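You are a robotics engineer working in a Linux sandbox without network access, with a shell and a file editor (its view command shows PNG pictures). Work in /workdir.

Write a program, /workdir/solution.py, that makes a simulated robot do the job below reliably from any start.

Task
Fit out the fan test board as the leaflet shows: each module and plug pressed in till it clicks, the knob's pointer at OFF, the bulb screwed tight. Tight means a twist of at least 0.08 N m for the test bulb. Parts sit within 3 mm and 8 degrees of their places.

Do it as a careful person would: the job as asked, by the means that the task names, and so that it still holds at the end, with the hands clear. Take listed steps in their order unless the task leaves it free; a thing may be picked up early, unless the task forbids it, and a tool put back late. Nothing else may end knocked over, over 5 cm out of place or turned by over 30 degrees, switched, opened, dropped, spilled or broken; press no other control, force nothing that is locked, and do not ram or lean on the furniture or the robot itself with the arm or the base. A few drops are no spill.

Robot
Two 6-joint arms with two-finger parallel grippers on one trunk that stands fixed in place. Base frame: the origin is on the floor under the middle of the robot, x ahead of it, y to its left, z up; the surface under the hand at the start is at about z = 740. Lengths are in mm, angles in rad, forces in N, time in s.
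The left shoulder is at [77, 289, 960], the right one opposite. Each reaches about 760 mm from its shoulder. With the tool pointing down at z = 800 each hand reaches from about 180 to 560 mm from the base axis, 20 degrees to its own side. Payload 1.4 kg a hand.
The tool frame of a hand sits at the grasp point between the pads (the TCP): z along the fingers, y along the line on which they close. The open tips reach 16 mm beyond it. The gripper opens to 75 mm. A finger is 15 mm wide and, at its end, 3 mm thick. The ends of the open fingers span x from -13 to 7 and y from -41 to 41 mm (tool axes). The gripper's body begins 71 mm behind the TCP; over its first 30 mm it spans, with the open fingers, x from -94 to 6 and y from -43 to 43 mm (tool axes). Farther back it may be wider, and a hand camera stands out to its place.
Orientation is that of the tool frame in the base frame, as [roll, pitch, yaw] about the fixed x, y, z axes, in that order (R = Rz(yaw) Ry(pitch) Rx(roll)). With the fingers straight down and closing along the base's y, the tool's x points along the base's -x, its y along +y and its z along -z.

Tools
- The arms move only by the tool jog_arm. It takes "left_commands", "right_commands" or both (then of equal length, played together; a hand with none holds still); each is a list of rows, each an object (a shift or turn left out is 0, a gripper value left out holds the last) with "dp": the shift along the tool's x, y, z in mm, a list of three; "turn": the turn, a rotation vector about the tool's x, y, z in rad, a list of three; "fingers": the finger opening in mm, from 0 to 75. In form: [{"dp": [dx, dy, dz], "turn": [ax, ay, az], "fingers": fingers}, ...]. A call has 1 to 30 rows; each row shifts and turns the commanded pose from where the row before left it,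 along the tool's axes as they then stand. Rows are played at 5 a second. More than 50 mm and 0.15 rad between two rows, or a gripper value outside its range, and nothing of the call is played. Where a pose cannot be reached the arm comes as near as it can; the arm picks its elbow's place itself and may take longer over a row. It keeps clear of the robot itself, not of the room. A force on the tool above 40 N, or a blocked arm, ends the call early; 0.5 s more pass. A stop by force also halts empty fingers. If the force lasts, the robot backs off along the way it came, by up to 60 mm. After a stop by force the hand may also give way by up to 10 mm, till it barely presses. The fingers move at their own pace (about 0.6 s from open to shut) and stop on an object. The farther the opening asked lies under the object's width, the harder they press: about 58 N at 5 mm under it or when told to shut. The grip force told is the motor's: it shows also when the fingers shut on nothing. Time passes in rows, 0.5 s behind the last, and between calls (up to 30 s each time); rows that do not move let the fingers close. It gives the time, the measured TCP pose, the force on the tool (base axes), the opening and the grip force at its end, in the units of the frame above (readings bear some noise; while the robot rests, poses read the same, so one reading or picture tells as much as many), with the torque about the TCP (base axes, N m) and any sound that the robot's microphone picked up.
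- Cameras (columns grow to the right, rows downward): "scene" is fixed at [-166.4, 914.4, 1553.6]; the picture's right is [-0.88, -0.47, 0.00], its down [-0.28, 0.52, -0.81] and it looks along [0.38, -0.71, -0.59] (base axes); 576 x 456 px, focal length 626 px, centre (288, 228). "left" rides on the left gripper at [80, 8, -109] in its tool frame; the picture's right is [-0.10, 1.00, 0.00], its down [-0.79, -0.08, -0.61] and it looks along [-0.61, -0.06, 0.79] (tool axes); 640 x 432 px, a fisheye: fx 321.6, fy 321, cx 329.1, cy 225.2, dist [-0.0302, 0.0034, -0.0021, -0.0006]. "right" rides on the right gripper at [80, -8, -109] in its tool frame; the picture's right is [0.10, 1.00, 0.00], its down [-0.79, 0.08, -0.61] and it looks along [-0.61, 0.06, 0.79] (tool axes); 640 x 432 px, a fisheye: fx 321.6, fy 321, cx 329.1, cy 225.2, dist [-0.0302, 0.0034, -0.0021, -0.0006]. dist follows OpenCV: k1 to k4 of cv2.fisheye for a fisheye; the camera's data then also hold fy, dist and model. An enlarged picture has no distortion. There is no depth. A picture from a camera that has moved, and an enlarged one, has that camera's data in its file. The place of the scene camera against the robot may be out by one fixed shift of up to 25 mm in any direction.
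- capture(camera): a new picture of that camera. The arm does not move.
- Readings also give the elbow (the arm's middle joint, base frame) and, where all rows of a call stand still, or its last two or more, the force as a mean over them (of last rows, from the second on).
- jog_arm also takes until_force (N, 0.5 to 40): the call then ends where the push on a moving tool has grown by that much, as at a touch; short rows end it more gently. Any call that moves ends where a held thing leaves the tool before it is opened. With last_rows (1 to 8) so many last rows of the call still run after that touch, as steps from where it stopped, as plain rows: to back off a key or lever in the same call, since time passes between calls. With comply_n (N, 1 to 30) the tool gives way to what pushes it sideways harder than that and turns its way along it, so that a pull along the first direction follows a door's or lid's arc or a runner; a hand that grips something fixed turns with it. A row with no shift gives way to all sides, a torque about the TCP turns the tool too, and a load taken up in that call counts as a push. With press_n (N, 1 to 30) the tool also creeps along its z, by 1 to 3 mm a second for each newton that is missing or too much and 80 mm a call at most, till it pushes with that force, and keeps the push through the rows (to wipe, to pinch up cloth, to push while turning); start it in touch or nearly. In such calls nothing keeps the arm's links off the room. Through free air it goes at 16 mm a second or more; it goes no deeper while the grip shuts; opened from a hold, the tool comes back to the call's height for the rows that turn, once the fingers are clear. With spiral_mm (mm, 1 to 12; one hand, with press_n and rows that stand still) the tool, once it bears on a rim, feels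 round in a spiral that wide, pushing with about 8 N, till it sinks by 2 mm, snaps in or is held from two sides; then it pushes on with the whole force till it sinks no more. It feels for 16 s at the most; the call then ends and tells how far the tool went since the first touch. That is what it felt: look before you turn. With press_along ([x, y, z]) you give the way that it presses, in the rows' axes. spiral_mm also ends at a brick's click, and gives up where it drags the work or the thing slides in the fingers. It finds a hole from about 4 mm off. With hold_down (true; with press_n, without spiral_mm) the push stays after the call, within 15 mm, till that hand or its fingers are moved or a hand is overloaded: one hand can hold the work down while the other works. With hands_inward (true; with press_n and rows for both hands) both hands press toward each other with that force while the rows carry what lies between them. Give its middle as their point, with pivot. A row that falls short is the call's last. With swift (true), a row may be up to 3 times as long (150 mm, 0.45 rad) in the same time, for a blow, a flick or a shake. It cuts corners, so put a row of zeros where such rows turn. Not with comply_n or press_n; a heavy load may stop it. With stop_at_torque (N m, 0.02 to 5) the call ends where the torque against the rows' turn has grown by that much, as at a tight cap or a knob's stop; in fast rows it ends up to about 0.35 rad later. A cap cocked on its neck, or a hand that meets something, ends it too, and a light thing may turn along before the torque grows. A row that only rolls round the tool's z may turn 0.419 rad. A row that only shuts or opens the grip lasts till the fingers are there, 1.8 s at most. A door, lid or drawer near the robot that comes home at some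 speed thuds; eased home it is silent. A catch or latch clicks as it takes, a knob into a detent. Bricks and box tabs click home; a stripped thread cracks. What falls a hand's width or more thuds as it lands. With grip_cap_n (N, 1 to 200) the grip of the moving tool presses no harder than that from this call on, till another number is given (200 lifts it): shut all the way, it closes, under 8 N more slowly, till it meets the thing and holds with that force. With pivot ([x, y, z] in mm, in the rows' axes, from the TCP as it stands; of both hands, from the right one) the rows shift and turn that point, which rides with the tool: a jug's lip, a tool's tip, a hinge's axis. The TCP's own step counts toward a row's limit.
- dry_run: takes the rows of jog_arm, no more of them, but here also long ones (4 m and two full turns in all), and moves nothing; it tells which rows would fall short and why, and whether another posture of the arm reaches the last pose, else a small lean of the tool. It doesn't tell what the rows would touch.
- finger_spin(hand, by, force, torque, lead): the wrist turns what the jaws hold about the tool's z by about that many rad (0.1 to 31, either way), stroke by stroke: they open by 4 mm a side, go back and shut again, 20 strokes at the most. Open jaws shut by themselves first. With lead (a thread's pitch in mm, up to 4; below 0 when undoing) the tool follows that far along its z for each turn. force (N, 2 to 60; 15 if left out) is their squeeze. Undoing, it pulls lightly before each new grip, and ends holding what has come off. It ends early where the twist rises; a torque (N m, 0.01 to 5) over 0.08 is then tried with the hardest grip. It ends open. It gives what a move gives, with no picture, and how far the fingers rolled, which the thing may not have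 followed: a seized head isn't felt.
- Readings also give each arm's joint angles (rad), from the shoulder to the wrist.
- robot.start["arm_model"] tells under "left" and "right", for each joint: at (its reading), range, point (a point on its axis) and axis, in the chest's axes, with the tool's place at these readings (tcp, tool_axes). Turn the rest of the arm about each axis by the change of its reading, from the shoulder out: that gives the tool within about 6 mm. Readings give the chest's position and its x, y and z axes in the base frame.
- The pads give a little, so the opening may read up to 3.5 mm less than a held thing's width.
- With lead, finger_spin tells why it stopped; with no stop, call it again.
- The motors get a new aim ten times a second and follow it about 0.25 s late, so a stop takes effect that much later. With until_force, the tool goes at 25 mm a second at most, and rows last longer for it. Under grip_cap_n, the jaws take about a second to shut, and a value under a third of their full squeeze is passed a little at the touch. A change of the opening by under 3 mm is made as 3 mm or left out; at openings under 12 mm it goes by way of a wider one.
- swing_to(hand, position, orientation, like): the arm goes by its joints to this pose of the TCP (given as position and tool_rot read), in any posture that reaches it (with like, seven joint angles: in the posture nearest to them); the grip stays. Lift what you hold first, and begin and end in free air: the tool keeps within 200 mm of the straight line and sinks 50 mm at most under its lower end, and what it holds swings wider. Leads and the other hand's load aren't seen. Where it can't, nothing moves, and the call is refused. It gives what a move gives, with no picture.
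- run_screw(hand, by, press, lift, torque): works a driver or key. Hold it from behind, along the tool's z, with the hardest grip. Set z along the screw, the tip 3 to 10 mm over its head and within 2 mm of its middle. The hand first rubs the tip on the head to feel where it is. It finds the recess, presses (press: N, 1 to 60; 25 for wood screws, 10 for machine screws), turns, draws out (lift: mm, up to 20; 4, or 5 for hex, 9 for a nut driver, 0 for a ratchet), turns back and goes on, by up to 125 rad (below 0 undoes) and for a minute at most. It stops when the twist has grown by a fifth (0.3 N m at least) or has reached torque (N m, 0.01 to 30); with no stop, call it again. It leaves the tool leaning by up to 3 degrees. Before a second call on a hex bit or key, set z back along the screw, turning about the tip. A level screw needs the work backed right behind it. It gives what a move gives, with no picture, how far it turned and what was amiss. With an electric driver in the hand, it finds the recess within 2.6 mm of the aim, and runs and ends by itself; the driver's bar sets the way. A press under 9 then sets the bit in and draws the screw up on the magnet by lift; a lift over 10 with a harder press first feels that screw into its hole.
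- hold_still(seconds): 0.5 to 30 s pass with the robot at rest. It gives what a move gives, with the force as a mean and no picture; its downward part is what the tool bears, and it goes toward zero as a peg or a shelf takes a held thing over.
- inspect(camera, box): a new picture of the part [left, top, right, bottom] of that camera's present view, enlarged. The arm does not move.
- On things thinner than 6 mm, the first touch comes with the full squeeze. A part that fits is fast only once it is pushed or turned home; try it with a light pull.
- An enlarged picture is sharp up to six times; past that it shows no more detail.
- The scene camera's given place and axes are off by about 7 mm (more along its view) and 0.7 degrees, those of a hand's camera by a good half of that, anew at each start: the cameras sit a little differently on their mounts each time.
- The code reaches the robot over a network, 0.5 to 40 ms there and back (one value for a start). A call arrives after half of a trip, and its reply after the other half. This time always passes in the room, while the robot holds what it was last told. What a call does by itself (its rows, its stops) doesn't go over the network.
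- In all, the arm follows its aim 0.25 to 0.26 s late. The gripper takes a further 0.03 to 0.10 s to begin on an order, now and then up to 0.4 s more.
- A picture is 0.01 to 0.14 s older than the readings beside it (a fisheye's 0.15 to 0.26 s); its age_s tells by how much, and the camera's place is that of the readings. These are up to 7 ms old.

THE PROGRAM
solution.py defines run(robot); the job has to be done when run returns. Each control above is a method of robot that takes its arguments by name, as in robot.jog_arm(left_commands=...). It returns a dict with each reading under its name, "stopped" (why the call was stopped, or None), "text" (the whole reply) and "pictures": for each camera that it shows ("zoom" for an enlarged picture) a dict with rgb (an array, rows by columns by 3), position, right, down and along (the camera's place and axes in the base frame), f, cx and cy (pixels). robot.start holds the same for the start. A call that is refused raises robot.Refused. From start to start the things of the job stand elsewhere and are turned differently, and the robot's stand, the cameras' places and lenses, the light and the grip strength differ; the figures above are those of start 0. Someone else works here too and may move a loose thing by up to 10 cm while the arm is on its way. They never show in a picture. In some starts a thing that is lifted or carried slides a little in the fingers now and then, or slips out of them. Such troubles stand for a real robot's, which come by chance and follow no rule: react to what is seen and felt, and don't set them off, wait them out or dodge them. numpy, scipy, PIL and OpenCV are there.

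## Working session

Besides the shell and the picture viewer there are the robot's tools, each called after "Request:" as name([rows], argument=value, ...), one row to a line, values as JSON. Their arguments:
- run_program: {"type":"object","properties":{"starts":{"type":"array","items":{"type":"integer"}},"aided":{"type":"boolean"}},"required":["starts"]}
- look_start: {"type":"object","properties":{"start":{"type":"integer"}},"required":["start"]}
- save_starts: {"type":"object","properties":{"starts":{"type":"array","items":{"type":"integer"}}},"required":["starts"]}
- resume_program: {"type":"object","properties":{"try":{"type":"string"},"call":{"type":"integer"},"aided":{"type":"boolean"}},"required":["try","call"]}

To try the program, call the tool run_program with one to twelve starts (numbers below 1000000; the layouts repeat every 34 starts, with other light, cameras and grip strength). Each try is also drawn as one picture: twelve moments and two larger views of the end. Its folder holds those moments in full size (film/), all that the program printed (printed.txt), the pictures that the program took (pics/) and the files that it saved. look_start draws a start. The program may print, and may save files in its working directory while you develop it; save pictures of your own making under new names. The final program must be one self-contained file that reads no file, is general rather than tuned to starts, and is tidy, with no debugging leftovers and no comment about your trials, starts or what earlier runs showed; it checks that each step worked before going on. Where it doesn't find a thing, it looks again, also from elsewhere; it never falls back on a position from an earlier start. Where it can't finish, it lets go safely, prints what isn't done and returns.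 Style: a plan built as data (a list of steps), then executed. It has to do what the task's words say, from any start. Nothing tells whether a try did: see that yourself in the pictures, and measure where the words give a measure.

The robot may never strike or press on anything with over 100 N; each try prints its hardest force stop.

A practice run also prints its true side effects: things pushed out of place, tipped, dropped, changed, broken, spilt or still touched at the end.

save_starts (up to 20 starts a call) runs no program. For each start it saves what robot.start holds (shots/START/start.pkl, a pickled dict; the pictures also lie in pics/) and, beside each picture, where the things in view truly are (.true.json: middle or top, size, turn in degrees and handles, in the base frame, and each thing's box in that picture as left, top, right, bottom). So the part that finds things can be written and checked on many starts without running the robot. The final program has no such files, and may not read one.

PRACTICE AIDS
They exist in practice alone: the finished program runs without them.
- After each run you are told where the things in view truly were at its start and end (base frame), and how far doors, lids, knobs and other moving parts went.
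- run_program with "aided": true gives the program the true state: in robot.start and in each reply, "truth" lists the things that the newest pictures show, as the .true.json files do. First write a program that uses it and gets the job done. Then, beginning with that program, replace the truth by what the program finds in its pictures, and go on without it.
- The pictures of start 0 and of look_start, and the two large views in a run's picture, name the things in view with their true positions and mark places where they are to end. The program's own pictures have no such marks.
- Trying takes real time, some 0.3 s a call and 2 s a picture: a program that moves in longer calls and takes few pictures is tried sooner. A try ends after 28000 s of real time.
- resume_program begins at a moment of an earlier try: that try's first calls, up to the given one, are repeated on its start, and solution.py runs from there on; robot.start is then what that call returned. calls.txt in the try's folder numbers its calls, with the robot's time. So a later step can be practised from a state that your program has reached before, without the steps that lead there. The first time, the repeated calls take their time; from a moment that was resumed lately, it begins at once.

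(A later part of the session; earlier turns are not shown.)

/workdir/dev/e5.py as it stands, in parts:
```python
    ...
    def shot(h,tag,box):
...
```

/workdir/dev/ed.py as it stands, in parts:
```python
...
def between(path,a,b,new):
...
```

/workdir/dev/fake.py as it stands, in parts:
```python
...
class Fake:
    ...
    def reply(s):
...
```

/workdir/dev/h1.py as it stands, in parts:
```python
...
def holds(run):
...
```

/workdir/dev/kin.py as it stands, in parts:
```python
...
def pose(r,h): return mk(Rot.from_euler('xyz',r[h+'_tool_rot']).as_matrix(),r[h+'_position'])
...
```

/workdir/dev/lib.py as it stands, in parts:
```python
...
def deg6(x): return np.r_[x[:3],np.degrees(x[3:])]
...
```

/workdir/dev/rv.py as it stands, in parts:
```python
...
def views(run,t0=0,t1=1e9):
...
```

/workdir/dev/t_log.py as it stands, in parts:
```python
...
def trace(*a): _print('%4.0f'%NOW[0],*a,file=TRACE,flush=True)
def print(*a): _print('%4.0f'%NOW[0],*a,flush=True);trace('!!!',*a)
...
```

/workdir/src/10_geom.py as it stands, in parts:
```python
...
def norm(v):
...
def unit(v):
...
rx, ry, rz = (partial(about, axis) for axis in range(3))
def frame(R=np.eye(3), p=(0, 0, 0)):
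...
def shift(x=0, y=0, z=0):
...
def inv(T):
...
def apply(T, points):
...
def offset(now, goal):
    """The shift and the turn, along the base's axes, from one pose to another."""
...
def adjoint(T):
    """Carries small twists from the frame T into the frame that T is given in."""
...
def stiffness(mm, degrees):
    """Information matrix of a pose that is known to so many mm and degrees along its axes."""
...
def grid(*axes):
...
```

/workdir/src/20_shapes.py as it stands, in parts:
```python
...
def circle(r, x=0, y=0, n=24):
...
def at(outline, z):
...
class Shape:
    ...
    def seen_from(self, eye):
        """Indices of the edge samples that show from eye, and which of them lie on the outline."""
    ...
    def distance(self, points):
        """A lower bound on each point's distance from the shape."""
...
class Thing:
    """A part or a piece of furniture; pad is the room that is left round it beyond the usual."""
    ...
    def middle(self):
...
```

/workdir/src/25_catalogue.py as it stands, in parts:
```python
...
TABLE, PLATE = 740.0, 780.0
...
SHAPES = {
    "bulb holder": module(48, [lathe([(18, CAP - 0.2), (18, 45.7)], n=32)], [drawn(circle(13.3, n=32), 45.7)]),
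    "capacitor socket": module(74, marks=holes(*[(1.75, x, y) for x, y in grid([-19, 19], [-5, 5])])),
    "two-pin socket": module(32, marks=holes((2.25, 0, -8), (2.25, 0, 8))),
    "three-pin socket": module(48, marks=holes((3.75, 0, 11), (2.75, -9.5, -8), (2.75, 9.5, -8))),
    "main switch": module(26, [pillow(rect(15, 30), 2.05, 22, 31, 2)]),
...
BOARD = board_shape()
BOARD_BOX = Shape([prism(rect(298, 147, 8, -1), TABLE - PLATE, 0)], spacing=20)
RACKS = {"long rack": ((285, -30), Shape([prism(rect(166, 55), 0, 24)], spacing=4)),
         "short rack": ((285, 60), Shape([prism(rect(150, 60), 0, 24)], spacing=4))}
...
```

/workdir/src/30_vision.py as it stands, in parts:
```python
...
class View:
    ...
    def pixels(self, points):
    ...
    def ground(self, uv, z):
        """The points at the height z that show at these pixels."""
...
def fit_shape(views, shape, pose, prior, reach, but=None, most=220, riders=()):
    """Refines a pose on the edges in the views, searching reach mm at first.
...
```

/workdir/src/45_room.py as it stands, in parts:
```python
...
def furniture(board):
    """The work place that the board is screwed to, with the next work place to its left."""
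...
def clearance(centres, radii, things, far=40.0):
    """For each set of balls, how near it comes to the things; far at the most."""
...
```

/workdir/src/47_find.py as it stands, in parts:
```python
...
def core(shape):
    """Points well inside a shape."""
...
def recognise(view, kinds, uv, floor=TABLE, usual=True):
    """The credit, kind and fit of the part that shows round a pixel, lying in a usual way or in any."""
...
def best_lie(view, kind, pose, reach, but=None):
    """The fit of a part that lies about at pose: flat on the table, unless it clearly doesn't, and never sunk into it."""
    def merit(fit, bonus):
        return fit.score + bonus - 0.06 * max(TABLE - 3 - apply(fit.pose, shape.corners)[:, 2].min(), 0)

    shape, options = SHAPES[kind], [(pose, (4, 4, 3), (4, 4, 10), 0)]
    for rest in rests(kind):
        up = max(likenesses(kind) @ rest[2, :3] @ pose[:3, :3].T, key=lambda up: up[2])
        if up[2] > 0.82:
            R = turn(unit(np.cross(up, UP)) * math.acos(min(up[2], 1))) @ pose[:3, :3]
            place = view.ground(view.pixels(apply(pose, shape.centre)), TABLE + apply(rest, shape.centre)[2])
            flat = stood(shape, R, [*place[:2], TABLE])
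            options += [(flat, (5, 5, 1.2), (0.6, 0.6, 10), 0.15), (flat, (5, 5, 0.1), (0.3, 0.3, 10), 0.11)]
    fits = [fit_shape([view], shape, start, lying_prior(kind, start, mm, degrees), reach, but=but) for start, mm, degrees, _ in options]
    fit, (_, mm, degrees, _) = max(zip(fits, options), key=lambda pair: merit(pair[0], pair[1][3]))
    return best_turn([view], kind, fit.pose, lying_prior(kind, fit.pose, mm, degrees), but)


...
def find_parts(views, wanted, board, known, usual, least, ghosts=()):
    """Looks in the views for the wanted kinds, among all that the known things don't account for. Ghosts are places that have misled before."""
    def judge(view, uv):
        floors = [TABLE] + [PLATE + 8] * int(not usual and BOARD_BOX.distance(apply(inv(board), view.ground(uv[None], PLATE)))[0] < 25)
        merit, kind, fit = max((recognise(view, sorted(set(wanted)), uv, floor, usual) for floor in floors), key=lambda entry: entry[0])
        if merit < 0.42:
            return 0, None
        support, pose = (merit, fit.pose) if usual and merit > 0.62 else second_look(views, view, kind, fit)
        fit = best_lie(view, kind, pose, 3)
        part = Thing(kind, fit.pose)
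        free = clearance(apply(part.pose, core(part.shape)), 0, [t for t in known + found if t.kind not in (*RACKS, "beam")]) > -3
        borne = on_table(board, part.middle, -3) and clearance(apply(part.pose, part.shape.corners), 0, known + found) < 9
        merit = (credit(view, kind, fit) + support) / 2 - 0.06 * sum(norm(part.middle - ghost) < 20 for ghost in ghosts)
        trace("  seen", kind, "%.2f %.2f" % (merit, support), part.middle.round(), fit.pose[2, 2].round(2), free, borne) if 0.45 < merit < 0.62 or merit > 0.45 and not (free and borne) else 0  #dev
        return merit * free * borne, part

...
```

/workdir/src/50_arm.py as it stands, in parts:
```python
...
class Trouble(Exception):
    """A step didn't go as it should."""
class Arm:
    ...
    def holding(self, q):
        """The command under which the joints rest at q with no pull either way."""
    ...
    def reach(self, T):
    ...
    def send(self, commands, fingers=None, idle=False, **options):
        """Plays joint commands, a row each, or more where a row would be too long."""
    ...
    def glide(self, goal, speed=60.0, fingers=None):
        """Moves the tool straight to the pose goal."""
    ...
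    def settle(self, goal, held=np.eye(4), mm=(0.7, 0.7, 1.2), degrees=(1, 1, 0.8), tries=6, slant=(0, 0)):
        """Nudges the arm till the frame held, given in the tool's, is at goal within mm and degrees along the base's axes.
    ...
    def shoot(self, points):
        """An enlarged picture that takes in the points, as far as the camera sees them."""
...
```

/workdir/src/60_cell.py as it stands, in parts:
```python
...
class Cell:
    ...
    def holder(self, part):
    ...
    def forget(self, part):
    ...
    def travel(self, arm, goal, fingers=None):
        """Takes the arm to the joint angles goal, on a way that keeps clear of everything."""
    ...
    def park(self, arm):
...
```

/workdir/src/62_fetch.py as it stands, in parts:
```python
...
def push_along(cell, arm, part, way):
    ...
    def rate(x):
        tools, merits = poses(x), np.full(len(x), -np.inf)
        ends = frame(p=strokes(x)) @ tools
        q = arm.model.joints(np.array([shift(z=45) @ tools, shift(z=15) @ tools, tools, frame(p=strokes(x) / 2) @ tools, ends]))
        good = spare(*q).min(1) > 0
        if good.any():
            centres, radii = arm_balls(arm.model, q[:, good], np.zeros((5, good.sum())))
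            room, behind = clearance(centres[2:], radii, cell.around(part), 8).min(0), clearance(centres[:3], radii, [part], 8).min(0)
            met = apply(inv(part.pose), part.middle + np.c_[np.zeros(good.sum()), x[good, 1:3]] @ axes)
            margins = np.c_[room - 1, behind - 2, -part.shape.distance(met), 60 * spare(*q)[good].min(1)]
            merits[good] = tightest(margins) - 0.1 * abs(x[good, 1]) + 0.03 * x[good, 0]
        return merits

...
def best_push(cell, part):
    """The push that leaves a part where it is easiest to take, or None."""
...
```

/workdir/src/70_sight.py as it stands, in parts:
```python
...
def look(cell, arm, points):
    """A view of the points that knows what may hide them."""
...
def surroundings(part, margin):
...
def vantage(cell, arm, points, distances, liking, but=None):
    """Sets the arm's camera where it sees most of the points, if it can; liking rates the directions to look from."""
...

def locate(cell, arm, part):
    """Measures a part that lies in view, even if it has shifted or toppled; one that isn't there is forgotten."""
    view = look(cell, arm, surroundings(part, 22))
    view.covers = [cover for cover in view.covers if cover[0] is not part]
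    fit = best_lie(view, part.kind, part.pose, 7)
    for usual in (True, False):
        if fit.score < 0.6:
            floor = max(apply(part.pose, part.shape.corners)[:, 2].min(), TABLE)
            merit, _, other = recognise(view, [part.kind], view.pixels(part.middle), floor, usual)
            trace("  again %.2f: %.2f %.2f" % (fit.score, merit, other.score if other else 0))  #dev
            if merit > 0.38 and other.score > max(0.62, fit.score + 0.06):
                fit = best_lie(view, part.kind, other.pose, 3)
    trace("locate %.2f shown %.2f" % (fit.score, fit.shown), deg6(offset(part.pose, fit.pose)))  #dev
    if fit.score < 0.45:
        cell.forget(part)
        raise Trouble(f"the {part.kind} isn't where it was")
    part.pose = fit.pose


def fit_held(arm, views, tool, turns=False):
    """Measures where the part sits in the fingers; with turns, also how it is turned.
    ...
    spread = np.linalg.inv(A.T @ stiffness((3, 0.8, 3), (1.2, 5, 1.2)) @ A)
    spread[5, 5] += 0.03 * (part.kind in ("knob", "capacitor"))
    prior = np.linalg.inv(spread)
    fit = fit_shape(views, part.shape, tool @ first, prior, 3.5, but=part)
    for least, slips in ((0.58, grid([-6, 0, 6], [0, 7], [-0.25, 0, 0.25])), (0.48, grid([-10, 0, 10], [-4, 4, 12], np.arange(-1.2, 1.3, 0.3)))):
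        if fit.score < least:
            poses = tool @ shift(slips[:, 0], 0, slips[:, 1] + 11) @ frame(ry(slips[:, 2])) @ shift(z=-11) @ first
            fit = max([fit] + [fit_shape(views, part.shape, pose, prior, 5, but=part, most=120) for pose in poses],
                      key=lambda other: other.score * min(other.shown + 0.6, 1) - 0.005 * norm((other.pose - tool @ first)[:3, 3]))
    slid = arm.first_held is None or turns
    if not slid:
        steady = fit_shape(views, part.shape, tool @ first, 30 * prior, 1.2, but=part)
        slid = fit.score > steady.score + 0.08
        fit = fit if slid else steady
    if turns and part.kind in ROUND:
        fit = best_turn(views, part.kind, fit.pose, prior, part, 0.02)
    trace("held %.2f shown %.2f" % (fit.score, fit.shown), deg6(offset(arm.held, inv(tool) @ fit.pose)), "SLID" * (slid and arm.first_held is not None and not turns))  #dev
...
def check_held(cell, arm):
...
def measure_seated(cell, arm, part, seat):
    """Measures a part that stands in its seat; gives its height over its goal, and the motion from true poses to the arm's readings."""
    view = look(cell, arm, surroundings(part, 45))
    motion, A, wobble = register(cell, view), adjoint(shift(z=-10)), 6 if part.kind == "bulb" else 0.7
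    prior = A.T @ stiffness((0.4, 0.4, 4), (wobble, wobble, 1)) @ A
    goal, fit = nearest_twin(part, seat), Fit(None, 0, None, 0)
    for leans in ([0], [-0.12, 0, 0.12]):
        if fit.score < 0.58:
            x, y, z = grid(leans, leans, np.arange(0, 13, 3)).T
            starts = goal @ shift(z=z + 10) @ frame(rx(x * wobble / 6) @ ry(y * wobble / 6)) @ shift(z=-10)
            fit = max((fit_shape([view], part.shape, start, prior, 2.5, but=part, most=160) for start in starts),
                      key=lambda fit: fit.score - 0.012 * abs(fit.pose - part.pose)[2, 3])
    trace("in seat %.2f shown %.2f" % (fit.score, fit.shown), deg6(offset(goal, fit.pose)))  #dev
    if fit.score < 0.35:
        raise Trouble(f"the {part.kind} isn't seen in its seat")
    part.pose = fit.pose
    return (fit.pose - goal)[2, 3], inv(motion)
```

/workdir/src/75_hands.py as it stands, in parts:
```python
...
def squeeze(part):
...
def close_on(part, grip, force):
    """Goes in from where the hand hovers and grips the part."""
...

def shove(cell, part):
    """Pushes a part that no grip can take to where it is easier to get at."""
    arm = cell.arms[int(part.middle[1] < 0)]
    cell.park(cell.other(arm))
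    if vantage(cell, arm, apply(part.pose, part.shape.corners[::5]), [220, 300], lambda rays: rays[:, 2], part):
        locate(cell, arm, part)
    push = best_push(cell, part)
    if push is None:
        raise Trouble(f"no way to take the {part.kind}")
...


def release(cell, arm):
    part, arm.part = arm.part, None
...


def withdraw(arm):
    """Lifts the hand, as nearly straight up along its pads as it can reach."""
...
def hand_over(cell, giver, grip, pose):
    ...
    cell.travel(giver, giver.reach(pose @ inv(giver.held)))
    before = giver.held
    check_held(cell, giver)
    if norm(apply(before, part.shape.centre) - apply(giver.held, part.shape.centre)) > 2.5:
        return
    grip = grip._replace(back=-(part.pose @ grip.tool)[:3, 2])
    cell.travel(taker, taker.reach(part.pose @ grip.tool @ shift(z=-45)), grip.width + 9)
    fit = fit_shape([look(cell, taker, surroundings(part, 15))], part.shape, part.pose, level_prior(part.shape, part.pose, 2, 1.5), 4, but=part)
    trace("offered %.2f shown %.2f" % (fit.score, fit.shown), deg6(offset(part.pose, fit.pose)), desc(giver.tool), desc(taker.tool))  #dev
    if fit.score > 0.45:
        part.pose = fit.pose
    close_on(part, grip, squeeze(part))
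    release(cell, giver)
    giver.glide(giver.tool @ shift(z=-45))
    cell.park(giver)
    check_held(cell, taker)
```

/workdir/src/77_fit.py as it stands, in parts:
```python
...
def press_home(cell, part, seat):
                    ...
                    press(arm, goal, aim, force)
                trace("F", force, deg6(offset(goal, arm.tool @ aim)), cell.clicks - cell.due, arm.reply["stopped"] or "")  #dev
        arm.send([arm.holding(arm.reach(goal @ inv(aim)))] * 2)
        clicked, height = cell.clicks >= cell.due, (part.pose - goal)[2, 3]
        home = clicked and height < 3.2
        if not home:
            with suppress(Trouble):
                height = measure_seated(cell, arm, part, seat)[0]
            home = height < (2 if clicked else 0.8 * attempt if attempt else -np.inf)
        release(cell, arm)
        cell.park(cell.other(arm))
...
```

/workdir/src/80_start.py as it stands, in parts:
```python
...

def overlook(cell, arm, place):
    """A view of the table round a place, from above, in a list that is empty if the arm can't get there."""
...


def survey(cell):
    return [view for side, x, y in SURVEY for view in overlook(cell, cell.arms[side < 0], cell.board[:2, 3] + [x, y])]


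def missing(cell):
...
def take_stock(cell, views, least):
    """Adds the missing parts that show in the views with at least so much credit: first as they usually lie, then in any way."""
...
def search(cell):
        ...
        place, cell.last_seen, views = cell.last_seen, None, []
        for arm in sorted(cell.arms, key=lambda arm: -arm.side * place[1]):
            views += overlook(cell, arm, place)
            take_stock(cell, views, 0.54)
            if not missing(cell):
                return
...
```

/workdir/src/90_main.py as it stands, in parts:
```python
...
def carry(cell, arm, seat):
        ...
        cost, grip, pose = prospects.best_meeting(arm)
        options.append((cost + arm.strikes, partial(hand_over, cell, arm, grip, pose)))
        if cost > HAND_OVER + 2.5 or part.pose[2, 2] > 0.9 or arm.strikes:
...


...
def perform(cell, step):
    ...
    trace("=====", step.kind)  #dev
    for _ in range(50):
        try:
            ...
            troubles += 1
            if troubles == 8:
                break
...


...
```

```bash
cd /workdir && cat src/65_plan.py | sed -n 1,75p; cat > dev/h2.py <<'EOF'
"""first in-hand fits: score at the planned grip and of the best slip"""
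from dev.h1 import *
np.set_printoptions(precision=1,suppress=True,linewidth=170)
for run in sys.argv[1:]:
    for h in holds(run):
        t,vs,tool,part,held=h['shots'][0];A=adjoint(shift(z=-11)@held);prior=A.T@stiffness((3,.8,3),(1.2,5,1.2))@A
        f=fit_shape(vs,part.shape,tool@held,prior,3.5,but=part)
        if f.score<.58:
            slips=np.vstack([grid([-6,0,6],[0,7],[-.25,0,.25]),grid([-10,0,10],[-4,4,12],np.arange(-1.2,1.3,.3))])
            poses=tool@shift(slips[:,0],0,slips[:,1]+11)@frame(ry(slips[:,2]))@shift(z=-11)@held
            F=sorted([fit_shape(vs,part.shape,p,prior,5,but=part,most=120) for p in poses],key=lambda o:-o.score*min(o.shown+.6,1))
            print(run,int(t),h['kind'],'%.2f/%.2f'%(f.score,f.shown),' | '.join('%.2f/%.2f %.0fmm %.0fdeg'%(o.score,o.shown,norm(apply(o.pose,part.shape.centre)-apply(tool@held,part.shape.centre)),np.degrees(offset(held,inv(tool)@o.pose)[4])) for o in F[:4]),flush=True)
EOF
python3 -m dev.h2 032_start17 032_start19 032_start11 032_start6 030_start17 030_start4 030_start16 030_start13
```

```text
# ---------------------------------------------------------------- choosing grips

Seat = namedtuple("Seat", "pose depth")
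REGRIP, HAND_OVER = 3.0, 3.5


def slant_costs(tools):
    return 0.9 * np.arccos(np.clip(-tools[..., 2, 2], -1, 1)) ** 2 + 4 * tools[..., 2, 1] ** 2


def grip_costs(things, arm, tools, widths, depth=0, slack=0.0):
    """How awkward it is for the arm to come straight down to each of the tool poses: on the table, or so deep into a seat."""
    costs = np.full(tools.shape[:-2], np.inf)
    index = np.nonzero(((tools[..., 2, 2] < -0.31) & (abs(tools[..., 2, 1]) < 0.36) | (slack > 0)) & np.isfinite(widths))
    q, above = arm.model.joints(np.array([tools[index], shift(z=depth + 22 if depth else 45) @ tools[index]]))
    left = spare(q, above)
    good = left.min(1) > 0.04 - 0.012 * slack
    index, q, left = tuple(k[good] for k in index), q[good], left[good]
    for chunk in np.array_split(np.arange(len(q)), 1 + len(q) // 1500):
        where = tuple(k[chunk] for k in index)
        gaps = np.minimum(np.broadcast_to(widths, costs.shape)[where] + (4 if depth else 8), 78)
        centres, radii = arm_balls(arm.model, q[chunk], gaps)
        fingers = clearance(centres[:, radii == 0], 0, things, 8)
        sideways = clearance(centres[:, radii == 0] + 5 * UP, 0, things, 8)
        body = clearance(centres[:, radii > 0], radii[radii > 0], things, 20)
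        cost = (slant_costs(tools[where]) + 0.6 * np.exp(-left[chunk] / 0.15).sum(1) + 1.5 * np.exp(-sideways / 2.5)
                + 1.2 * np.exp(-body / 7) + 2.5 * (depth > 0) * np.maximum(0.95 - q[chunk, 2], 0))
        costs[where] = np.where((fingers + slack > 1.5) & (body + slack > 3), cost, np.inf)
    return costs


def twins(part, seat):
    """The part's poses in its seat that look alike."""
    return seat.pose @ frame(rz(np.linspace(0, 2 * np.pi, LOOKS[part.kind][1] or 24, endpoint=False)))


def nearest_twin(part, seat):
    return max(twins(part, seat), key=lambda goal: goal[:3, 0] @ part.pose[:3, 0])


def in_seat(part, seat):
    off = offset(nearest_twin(part, seat), part.pose)
    return norm(off[:2]) < 5 and off[2] < seat.depth - 2 and norm(off[3:]) < 0.3


def seatings(cell, arm, seat):
    """The held part's poses in its seat, and what each costs in the grip that it is in."""
    goals = twins(arm.part, seat)
    return goals, grip_costs(cell.around(arm.part), arm, goals @ inv(arm.held), arm.gap, seat.depth, 2.5)


def free_spots(cell, part):
    """A few places on the table, spread out, with room for a part and the fingers."""
    places = apply(cell.board, at(grid(np.arange(-300, 301, 15), np.arange(-225, 60, 15)), TABLE - PLATE + 16))
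    room = clearance(places[:, None], part.shape.radius, [t for t in cell.around(part) if t.kind != "table"], 45)
    merit = np.where(room > 6, room - 0.25 * np.maximum(abs(places[:, 0] - 390) - 50, 0) - 0.06 * abs(places[:, 1]), -np.inf)
    chosen = []
    while len(chosen) < 5 and np.isfinite(merit.max()):
        chosen.append(places[merit.argmax()] * [1, 1, 0] + TABLE * UP)
        merit[norm(places[:, :2] - chosen[-1][:2]) < 70] = -np.inf
    return np.array(chosen)


def meeting(cell, giver, grip):
    """A pose in the air at which the other hand can take the held part with that grip, or None."""
    poses = frame(Rotation.from_quat(cell.rng.normal(size=(12000, 4))).as_matrix(), cell.rng.uniform([290, -80, 865], [420, 80, 950], (12000, 3)))
    costs, joints = 0.004 * poses[:, 2, 3], []
    for arm, tool in ((giver, inv(giver.held)), (grip.arm, grip.tool)):
        joints.append(arm.model.joints(np.array([poses @ tool, poses @ tool @ shift(z=-45)])))
        costs = costs + np.exp(-spare(*joints[-1]) / 0.25).sum(1) + 0.3 * (poses @ tool)[:, 2, 2]
    for k in np.argsort(costs)[:min(60, np.isfinite(costs).sum())]:
        (mine, radii), (theirs, _) = (arm_balls(arm.model, q[:, k], np.full(2, 60)) for arm, q in zip((giver, grip.arm), joints))
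        links = len(LINK_RADII)
        if (clearance(np.r_[mine, theirs], radii, cell.around(giver.part)).min() > 22
                and min(apart(a, radii, b[0, -links:], radii[-links:]).min() for a, b in ((mine, theirs), (theirs, mine))) > 25):
032_start17 1180 fuse carrier 0.41/0.31 0.62/0.48 13mm 45deg | 0.43/0.33 1mm 1deg | 0.43/0.32 3mm -1deg | 0.42/0.32 2mm -0deg
032_start6 1213 capacitor 0.37/0.85 0.54/0.86 4mm -2deg | 0.49/0.87 4mm -2deg | 0.48/0.88 4mm -1deg | 0.48/0.88 4mm -1deg
030_start17 1213 fuse carrier 0.42/0.92 0.42/0.93 3mm 2deg | 0.42/0.90 2mm 1deg | 0.42/0.95 5mm 3deg | 0.39/0.60 21mm 63deg
```

```bash
cd /workdir && grep -h " offered " runs/0{28,29,30,32}_start*/trace.txt | awk '{print $3}' | sort -n | tr '\n' ' ' | cut -c1-400; cat > dev/_e.py <<'EOF'
from dev.ed import *
# 1 rim check
sub('src/77_fit.py','''cell.clicks - cell.due, arm.reply["stopped"] or "")  #dev
        arm.send([arm.holding(arm.reach(goal @ inv(aim)))] * 2)
        clicked, height = cell.clicks >= cell.due, (part.pose - goal)[2, 3]
''','''cell.clicks - cell.due, arm.reply["stopped"] or "")  #dev
                if force == 20 and cell.clicks < cell.due and (part.pose - goal)[2, 3] > seat.depth - 4.5:
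                    arm.send([arm.holding(arm.q)])
                    arm.glide(shift(z=12) @ arm.tool, 35)
                    raise Trouble(f"the {part.kind} is caught on the rim")
        height = (part.pose - goal)[2, 3]
        arm.send([arm.holding(arm.reach(shift(z=height * (height > 3.2)) @ goal @ inv(aim)))] * 2)
        clicked, height = cell.clicks >= cell.due, (part.pose - goal)[2, 3]
''')
# 2
sub('src/70_sight.py','''    if fit.score < 0.35:
        raise Trouble(f"the {part.kind} isn't seen in its seat")''','''    if fit.score < 0.35:
        if not cell.holder(part):
            cell.forget(part)
        raise Trouble(f"the {part.kind} isn't seen in its seat")''')
# 3
between('src/70_sight.py','def locate(','    trace("locate','''def locate(cell, arm, part, way=np.zeros(3)):
    """Measures a part that lies in view, even if it has toppled or shifted, perhaps along way; one that isn't there is forgotten."""
    view = look(cell, arm, np.vstack([surroundings(part, 22), surroundings(part, 22) + way]))
    view.covers = [cover for cover in view.covers if cover[0] is not part]
    starts = frame(p=np.linspace(0 * way, way, 1 + int(norm(way) / 8))) @ part.pose
    fit = max((best_lie(view, part.kind, start, 7) for start in starts), key=lambda fit: fit.score)
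    for usual in (True, False):
        if fit.score < 0.6:
            floor = max(apply(part.pose, part.shape.corners)[:, 2].min(), TABLE)
            merit, _, other = recognise(view, [part.kind], view.pixels(part.middle + way / 2), floor, usual)
            trace("  again %.2f: %.2f %.2f" % (fit.score, merit, other.score if other else 0))  #dev
            if merit > 0.33:
                other = best_lie(view, part.kind, other.pose, 3)
                fit = other if other.score > max(0.55, fit.score + 0.06) else fit
''')
sub('src/70_sight.py','''- 0.005 * norm((other.pose - tool @ first)[:3, 3]))''','''- 0.005 * norm(offset(other.pose, tool @ first) * np.repeat([1, 30], 3)))''')
# 4
sub('src/47_find.py','''and never sunk into it."""
    def merit(fit, bonus):
        return fit.score + bonus - 0.06 * max(TABLE - 3 - apply(fit.pose, shape.corners)[:, 2].min(), 0)
''','''and neither sunk into it nor afloat."""
    def merit(fit, bonus):
        corners = apply(fit.pose, shape.corners)
        height = corners[:, 2].min() - TABLE
        gap = min(height, clearance(corners, 0, [thing for thing, _ in view.covers]))
        return fit.score + bonus - 0.06 * max(-3 - height, gap - 3, 0)
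''')
# 5
sub('src/75_hands.py','''    before = giver.held
    check_held(cell, giver)
    if norm(apply(before, part.shape.centre) - apply(giver.held, part.shape.centre)) > 2.5:
        return
''','''    before = part.middle
    check_held(cell, giver)
    if norm(part.middle - before) > 2.5:
        return
''')
sub('src/75_hands.py','''    fit = fit_shape([look(cell, taker, surroundings(part, 15))], part.shape,''','''    view = look(cell, taker, surroundings(part, 20))
    fit = fit_shape([view], part.shape,''')
sub('src/75_hands.py','''        part.pose = fit.pose
    close_on(part, grip, squeeze(part))
    release(cell, giver)''','''        part.pose = fit.pose
    else:
        fit_held(giver, [view], giver.tool)
        if norm(part.middle - before) > 4:
            raise Trouble(f"the {part.kind} sits otherwise in the fingers")
    close_on(part, grip, squeeze(part))
    release(cell, giver)''')
# 6
sub('src/90_main.py','(cost + arm.strikes, partial(hand_over','(cost + arm.strikes ** 2, partial(hand_over')
# 7
sub('src/47_find.py','''floors = [TABLE] + [PLATE + 8] * int(not usual and BOARD_BOX.distance(apply(inv(board), view.ground(uv[None], PLATE)))[0] < 25)''',
'''aboard = not usual and BOARD_BOX.distance(apply(inv(board), view.ground(uv[None], PLATE)))[0] < 25
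        floors = [TABLE, PLATE - 8, PLATE + 8] if aboard else [TABLE]''')
sub('src/47_find.py','''        free = clearance(apply(part.pose, core(part.shape)), 0, [t for t in known + found if t.kind not in (*RACKS, "beam")]) > -3
''','''        hollow = [*RACKS, "beam"] + ["board"] * int(part.middle[2] > PLATE - 4)
        free = clearance(apply(part.pose, core(part.shape)), 0, [t for t in known + found if t.kind not in hollow]) > -3
''')
# 8
sub('src/62_fetch.py','np.c_[room - 1, behind - 2, -part.shape.distance(met), 60','np.c_[room + 1, behind - 3, -2.5 - part.shape.distance(met), 60')
between('src/75_hands.py','def shove(','def release(','''def inspect_from_afar(cell, arm, part, way=np.zeros(3)):
    """Measures a part from where it shows best, if the arm can get there; it may have shifted along way."""
    points = apply(part.pose, part.shape.corners[::5])
    if vantage(cell, arm, np.vstack([points, points + way]), [220, 300], lambda rays: rays[:, 2], part):
        locate(cell, arm, part, way)
        return True
    return False


def shove(cell, part):
    """Pushes a part that no grip can take to where it is easier to get at."""
    arm = cell.arms[int(part.middle[1] < 0)]
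    cell.park(cell.other(arm))
    inspect_from_afar(cell, arm, part)
    push = best_push(cell, part)
    if push is None:
        raise Trouble(f"no way to take the {part.kind}")
    arm, bias = push.arm, np.zeros(3)
    cell.park(cell.other(arm))
    cell.travel(arm, arm.reach(shift(z=45) @ push.start), 0)
    for height in (15, 0):
        arm.glide(shift(z=height) @ push.start, 35)
        arm.settle(shift(z=height) @ push.start, mm=(1.5, 1.5, 2), degrees=(2, 2, 2), tries=3)
    trace("push from", deg6(offset(push.start, arm.tool)))  #dev
    for goal in frame(p=np.linspace(0 * push.stroke, push.stroke, 2 + int(norm(push.stroke) / 8))[1:]) @ push.start:
        arm.glide(frame(p=bias) @ goal, 25)
        bias = np.clip(bias + 0.6 * (goal - arm.tool)[:3, 3], -6, 6)
        trace("push", deg6(offset(goal, arm.tool)))  #dev
    before, part.pose = part.pose, frame(p=push.way) @ part.pose
    arm.glide(shift(z=4) @ frame(p=-6 * unit(push.way)) @ arm.tool, 25)
    withdraw(arm)
    part.pose = before
    inspect_from_afar(cell, arm, part, push.way)


''')
sub('src/75_hands.py','''    before, part.pose = part.pose, frame(p=push.way) @ part.pose
''','')
sub('src/75_hands.py','''    part.pose = before
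    inspect_from''','''    inspect_from''')
# search
between('src/80_start.py','def overlook(','def survey(','''def overlook(cell, arm, place, radius=140):
    """A view of the table round a place, from above, in a list that is empty if the arm can't get there."""
    cell.park(cell.other(arm))
    points, distances = at(circle(radius, *place[:2], 12), TABLE + 15), 0.8 * radius + np.array([208, 258])
    return [arm.shoot(points)] if vantage(cell, arm, (points + points.mean(0)) / 2, distances, lambda rays: -0.012 * radius * norm(rays[:, :2])) else []


''')
between('src/80_start.py','        for arm in sorted(cell.arms, key=lambda arm: -arm.side * place[1]):','            if not missing(cell):','''        arms = sorted(cell.arms, key=lambda arm: -arm.side * place[1])
        for arm, radius, least in zip(arms * 2, (140, 140, 55, 55), (0.54, 0.54, 0.52, 0.5)):
            views += overlook(cell, arm, place, radius)
            take_stock(cell, views, least)
''')
EOF
python3 -m dev._e && sed -n '/^def shove/,/^def release/p' src/75_hands.py | tail -12; cat dev/d8.py
```

```text
0.12 0.13 0.13 0.15 0.17 0.19 0.63 0.64 0.64 0.65 0.68 0.68 0.68 0.69 0.69 0.70 0.70 0.70 0.71 0.71 0.71 0.71 0.72 0.72 0.72 0.73 0.73 0.74 0.74 0.74 0.75 0.75 0.75 0.76 0.76 0.76 0.76 0.76 0.76 0.77 0.77 0.78 0.81 0.82 0.82 0.82 0.82 0.83 0.83 0.84 0.85 0.85 0.85 0.86 0.87 0.87 0.87 0.87 0.87 0.88 0.89 0.90 0.90 0.92 0.93 0.93 0.94 0.96 0.97 0.99 
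        arm.settle(shift(z=height) @ push.start, mm=(1.5, 1.5, 2), degrees=(2, 2, 2), tries=3)
    trace("push from", deg6(offset(push.start, arm.tool)))  #dev
    for goal in frame(p=np.linspace(0 * push.stroke, push.stroke, 2 + int(norm(push.stroke) / 8))[1:]) @ push.start:
        arm.glide(frame(p=bias) @ goal, 25)
        bias = np.clip(bias + 0.6 * (goal - arm.tool)[:3, 3], -6, 6)
        trace("push", deg6(offset(goal, arm.tool)))  #dev
    arm.glide(shift(z=4) @ frame(p=-6 * unit(push.way)) @ arm.tool, 25)
    withdraw(arm)
    inspect_from_afar(cell, arm, part, push.way)


def release(cell, arm):
"""detection on logged runs; with F also false-positive test"""
from dev.rv import *
ALL=[s.kind for s in PLAN]
FP='F' in sys.argv
for run in [a for a in sys.argv[1:] if a!='F']:
    L,V=survey_views(run);b=L['board'];t=time.time();known=furniture(b)+find_racks(V,b);F=[]
    for usual in (True,False):
        w=list((Counter(ALL)-Counter(t.kind for t in F)).elements())
        if w: F+=find_parts(V,w,b,known+F,usual,.5)
    print(np.min([apply(inv(b),f.middle)[:2] for f in F],0),np.max([apply(inv(b),f.middle)[:2] for f in F],0));print(run,len(F),'%.0fs'%(time.time()-t),[(f.kind,int(np.degrees(np.arccos(min(1,f.pose[2,2])))),round(apply(f.pose,f.shape.corners)[:,2].min()-TABLE,1)) for f in F if f.pose[2,2]<.9998 or abs(apply(f.pose,f.shape.corners)[:,2].min()-TABLE)>2.5])
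    if FP:
        for k in ('three-pin plug','knob','fuse carrier','capacitor','rocker switch'):
            t=time.time();G=find_parts(V,[k],b,known+F,False,.46);print('   FP',k,len(G),'%.0fs'%(time.time()-t))
```

```bash
cd /workdir && cat > dev/_e.py <<'EOF'
from dev.ed import *
between('src/75_hands.py','    if fit.score > 0.45:\n        part.pose = fit.pose','    close_on(part, grip, squeeze(part))\n    release(cell, giver)','''    if fit.score < 0.45:
        fit_held(giver, [view], giver.tool)
        raise Trouble(f"the {part.kind} sits otherwise in the fingers")
    part.pose = fit.pose
''')
sub('src/75_hands.py','inspect_from_afar','size_up',0)
sub('src/75_hands.py','''        locate(cell, arm, part, way)
        return True
    return False
''','''        locate(cell, arm, part, way)
''')
sub('src/90_main.py','troubles == 8','troubles == 12')
sub('src/90_main.py','for _ in range(50):','for _ in range(60):')
EOF
python3 -m dev._e
cat > dev/d11.py <<'EOF'
"""RUN t0 t1 kind..: replay of a search"""
from dev.rv import *
import dev.lib as B
B.trace=print
L,V=views(sys.argv[1],float(sys.argv[2]),float(sys.argv[3]));b=L['board']
known=furniture(b)+[Thing(n,p,RACKS[n][1]) for n,p in L['racks']]+[Thing(n,p) for n,p in V[-1].shot['parts']];print(len(V))
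for usual in (True,False):
    t=time.time();F=find_parts(V,sys.argv[4:],b,known,usual,.5);print(usual,[(f.kind,f.middle.round(),f.pose[2,2].round(2)) for f in F],'%.0fs'%(time.time()-t))
    if F:break
EOF
(python3 -m dev.d11 032_start0 602 640 "rocker switch"; python3 -m dev.d10 032_start17 032_start7 032_start5) 2>&1 | cut -c1-200 & python3 -m dev.d8 032_start17 032_start7 032_start19 032_start18 032_start9| cut -c1-200; wait
```

```text
2
True [] 0s
  seen rocker switch 0.57 0.50 [440. -85. 787.] -0.77 True True
  seen rocker switch 0.57 0.50 [440. -85. 787.] -0.77 True True
False [('rocker switch', array([440., -85., 787.]), np.float64(-0.77))] 11s
Traceback (most recent call last):
  File "/workdir/dev/d10.py", line 9, in <module>
    v=vs[-1];nm=[l for a,l in names if a<=t][-1];parts=[Thing(n,p) for n,p in v.shot['parts']]
                ~~~~~~~~~~~~~~~~~~~~~~~~~~~~^^^^
IndexError: list index out of range
capacitor socket 226 locate 0.14 sh ->   again 0.14: 0.00 0.00 |   again 0.14: 0.00 0.00 | locate 0.14 shown 1.00 [ 3.51 -1.76  0.24  0.39 -0.24 -5.03] | GONE tilt 0 0.1s
fuse carrier 992 locate 0.10 sh ->   again 0.10: 0.30 0.46 |   again 0.10: 0.41 0.59 | locate 0.55 shown 0.44 [ 20.78 -46.04   7.14  79.14 127.24 -38.45] tilt 89 0.5s
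fuse carrier 1038 locate 0.37 s ->   again 0.15: 0.39 0.63 |   again 0.57: 0.53 0.84 | locate 0.57 shown 0.89 [ -10.37  -21.09   -9.53   35.54 -120.01  129.  ] tilt 1 0.3s
knob 1369 locate 0.52 s ->   again 0.52: 0.47 0.52 |   again 0.52: 0.49 0.55 | locate 0.52 shown 0.88 [ 4.6  -2.8   1.16 -0.62 -0.21 -2.38] tilt 0 0.4s
032_start17 25 [0.56 0.84 0.9 ]
  seen capacitor 0.57 0.62 [549. -95. 753.] -0.0 True True
  seen capacitor 0.58 0.61 [548. -94. 753.] 0.0 True True
  seen capacitor 0.58 0.61 [548. -94. 753.] 0.0 True True
[-264.63 -200.26] [456.74 195.03]
032_start17 18 4s [('capacitor', 89, np.float64(0.7)), ('fuse carrier', 89, np.float64(-1.2)), ('rocker switch', 1, np.float64(-0.2)), ('neon tester', 1, np.float64(-1.4)), ('capacitor', 90, np.float6
  seen capacitor 0.58 0.57 [ 417. -219.  752.] -0.01 True True
  seen capacitor 0.57 0.57 [ 417. -219.  752.] -0.01 True True
  seen capacitor 0.57 0.56 [ 417. -219.  753.] -0.0 True True
[-298.16 -245.79] [453.21 103.83]
032_start7 18 3s [('fuse carrier', 90, np.float64(-0.7)), ('two-pin socket', 1, np.float64(-0.2)), ('bulb', 0, np.float64(3.4)), ('capacitor', 90, np.float64(-0.1)), ('capacitor', 89, np.float64(0.2))
[-288.85 -227.99] [474.09 122.84]
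032_start19 17 16s [('neon tester', 1, np.float64(-2.9)), ('capacitor socket', 1, np.float64(-2.2)), ('capacitor', 89, np.float64(1.7)), ('fuse carrier', 89, np.float64(0.1))]
  seen capacitor 0.58 0.60 [333. -40. 753.] 0.0 True True
  seen capacitor 0.60 0.60 [334. -41. 753.] 0.0 True True
  seen capacitor 0.60 0.60 [334. -41. 753.] 0.0 True True
  seen rocker switch 0.50 0.45 [533. 133. 756.] 1.0 False True
  seen capacitor 0.58 0.60 [333. -40. 753.] 0.0 True True
[-280.51 -214.96] [436.76 171.64]
032_start18 18 3s [('bulb', 77, np.float64(1.8)), ('fuse carrier', 89, np.float64(-1.5)), ('two-pin socket', 7, np.float64(-2.5)), ('rocker switch', 1, np.float64(-1.8)), ('capacitor', 88, np.float64(
  seen capacitor 0.59 0.57 [ 496. -261.  753.] 0.0 True True
  seen capacitor 0.61 0.65 [ 395. -262.  752.] 0.0 True True
  seen bulb holder 0.47 0.49 [564. 297. 763.] 1.0 True True
  seen capacitor 0.59 0.60 [ 494. -261.  753.] 0.0 True True
  seen capacitor 0.59 0.61 [ 494. -261.  753.] 0.0 True True
  seen capacitor 0.59 0.57 [ 496. -261.  753.] 0.0 True True
[-310.83 -206.19] [446.87 256.69]
032_start9 18 5s [('fuse carrier', 90, np.float64(-1.3)), ('capacitor', 89, np.float64(1.1)), ('capacitor', 89, np.float64(1.1))]
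```

```bash
cd /workdir && cat > dev/v10.py <<'EOF'
"""RUN t..: full views with the believed things drawn in"""
from dev.rv import *
def overlay(v,L,extra=()):
    im=np.ascontiguousarray((255*(v.rgb[...,::-1]/255.)**.8).astype(np.uint8))
    for sh,pose,col in [(BOARD,L['board'],(255,0,0))]+[(SHAPES[k],p,(0,0,255)) for k,p in v.shot['parts']]+list(extra):
        P=apply(pose,sh.points[sh.seen_from(apply(inv(pose),v.eye))[0]]);P=P[apply(inv(v.camera),P)[:,2]>20]
        for u in v.pixels(P):
            if abs(u).max()<5000: cv2.circle(im,tuple(np.int32(u+.5).tolist()),1,col,-1)
    return im
if __name__=='__main__':
    ims=[]
    for t in sys.argv[2:]:
        L,V=views(sys.argv[1],float(t)-.8,float(t)+.8);v=V[-1];im=overlay(v,L);s=min(700/im.shape[1],520/im.shape[0]);im=cv2.resize(im,None,fx=s,fy=s,interpolation=cv2.INTER_AREA)
        print(t,v.shot['hand'],np.degrees(v.shot['q']).round(0),v.eye.round(),v.size,round(v.f));ims.append(np.pad(im,((0,520-im.shape[0]),(0,700-im.shape[1]),(0,0))))
    ims+=[ims[0]*0]*(len(ims)%2);cv2.imwrite('tmp/m.png',np.vstack([np.hstack(ims[i:i+2]) for i in range(0,len(ims),2)]))
EOF
python3 -m dev.v10 032_start17 992 1038 1160 1013; grep -n "JOINT_LOW\|JOINT_HIGH" src/35_kinematics.py | head -3
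```

```text
992 right [ 15.  70.  34.  74.  51. -86.] [ 591. -189.  855.] [640 640] 755
1038 right [ 13.  65.  36.  82.  80. 104.] [544. -27. 979.] [640 640] 1367
1160 right [23. 65. 41. 66. 91. 15.] [427. -91. 907.] [640 640] 1006
1013 left [ 20.  58.  38.  71.  59. 109.] [ 541.   12. 1074.] [640 640] 582
5:JOINT_LOW = np.array([-2.5, -1.45, 0.5, -1.49, 0.1, -2.01])
6:JOINT_HIGH = np.array([1.12, 1.98, 2.95, 1.49, 3.04, 2.01])
86:        return np.where(((q > JOINT_LOW) & (q < JOINT_HIGH)).all(-1, keepdims=True), q, np.nan)
```

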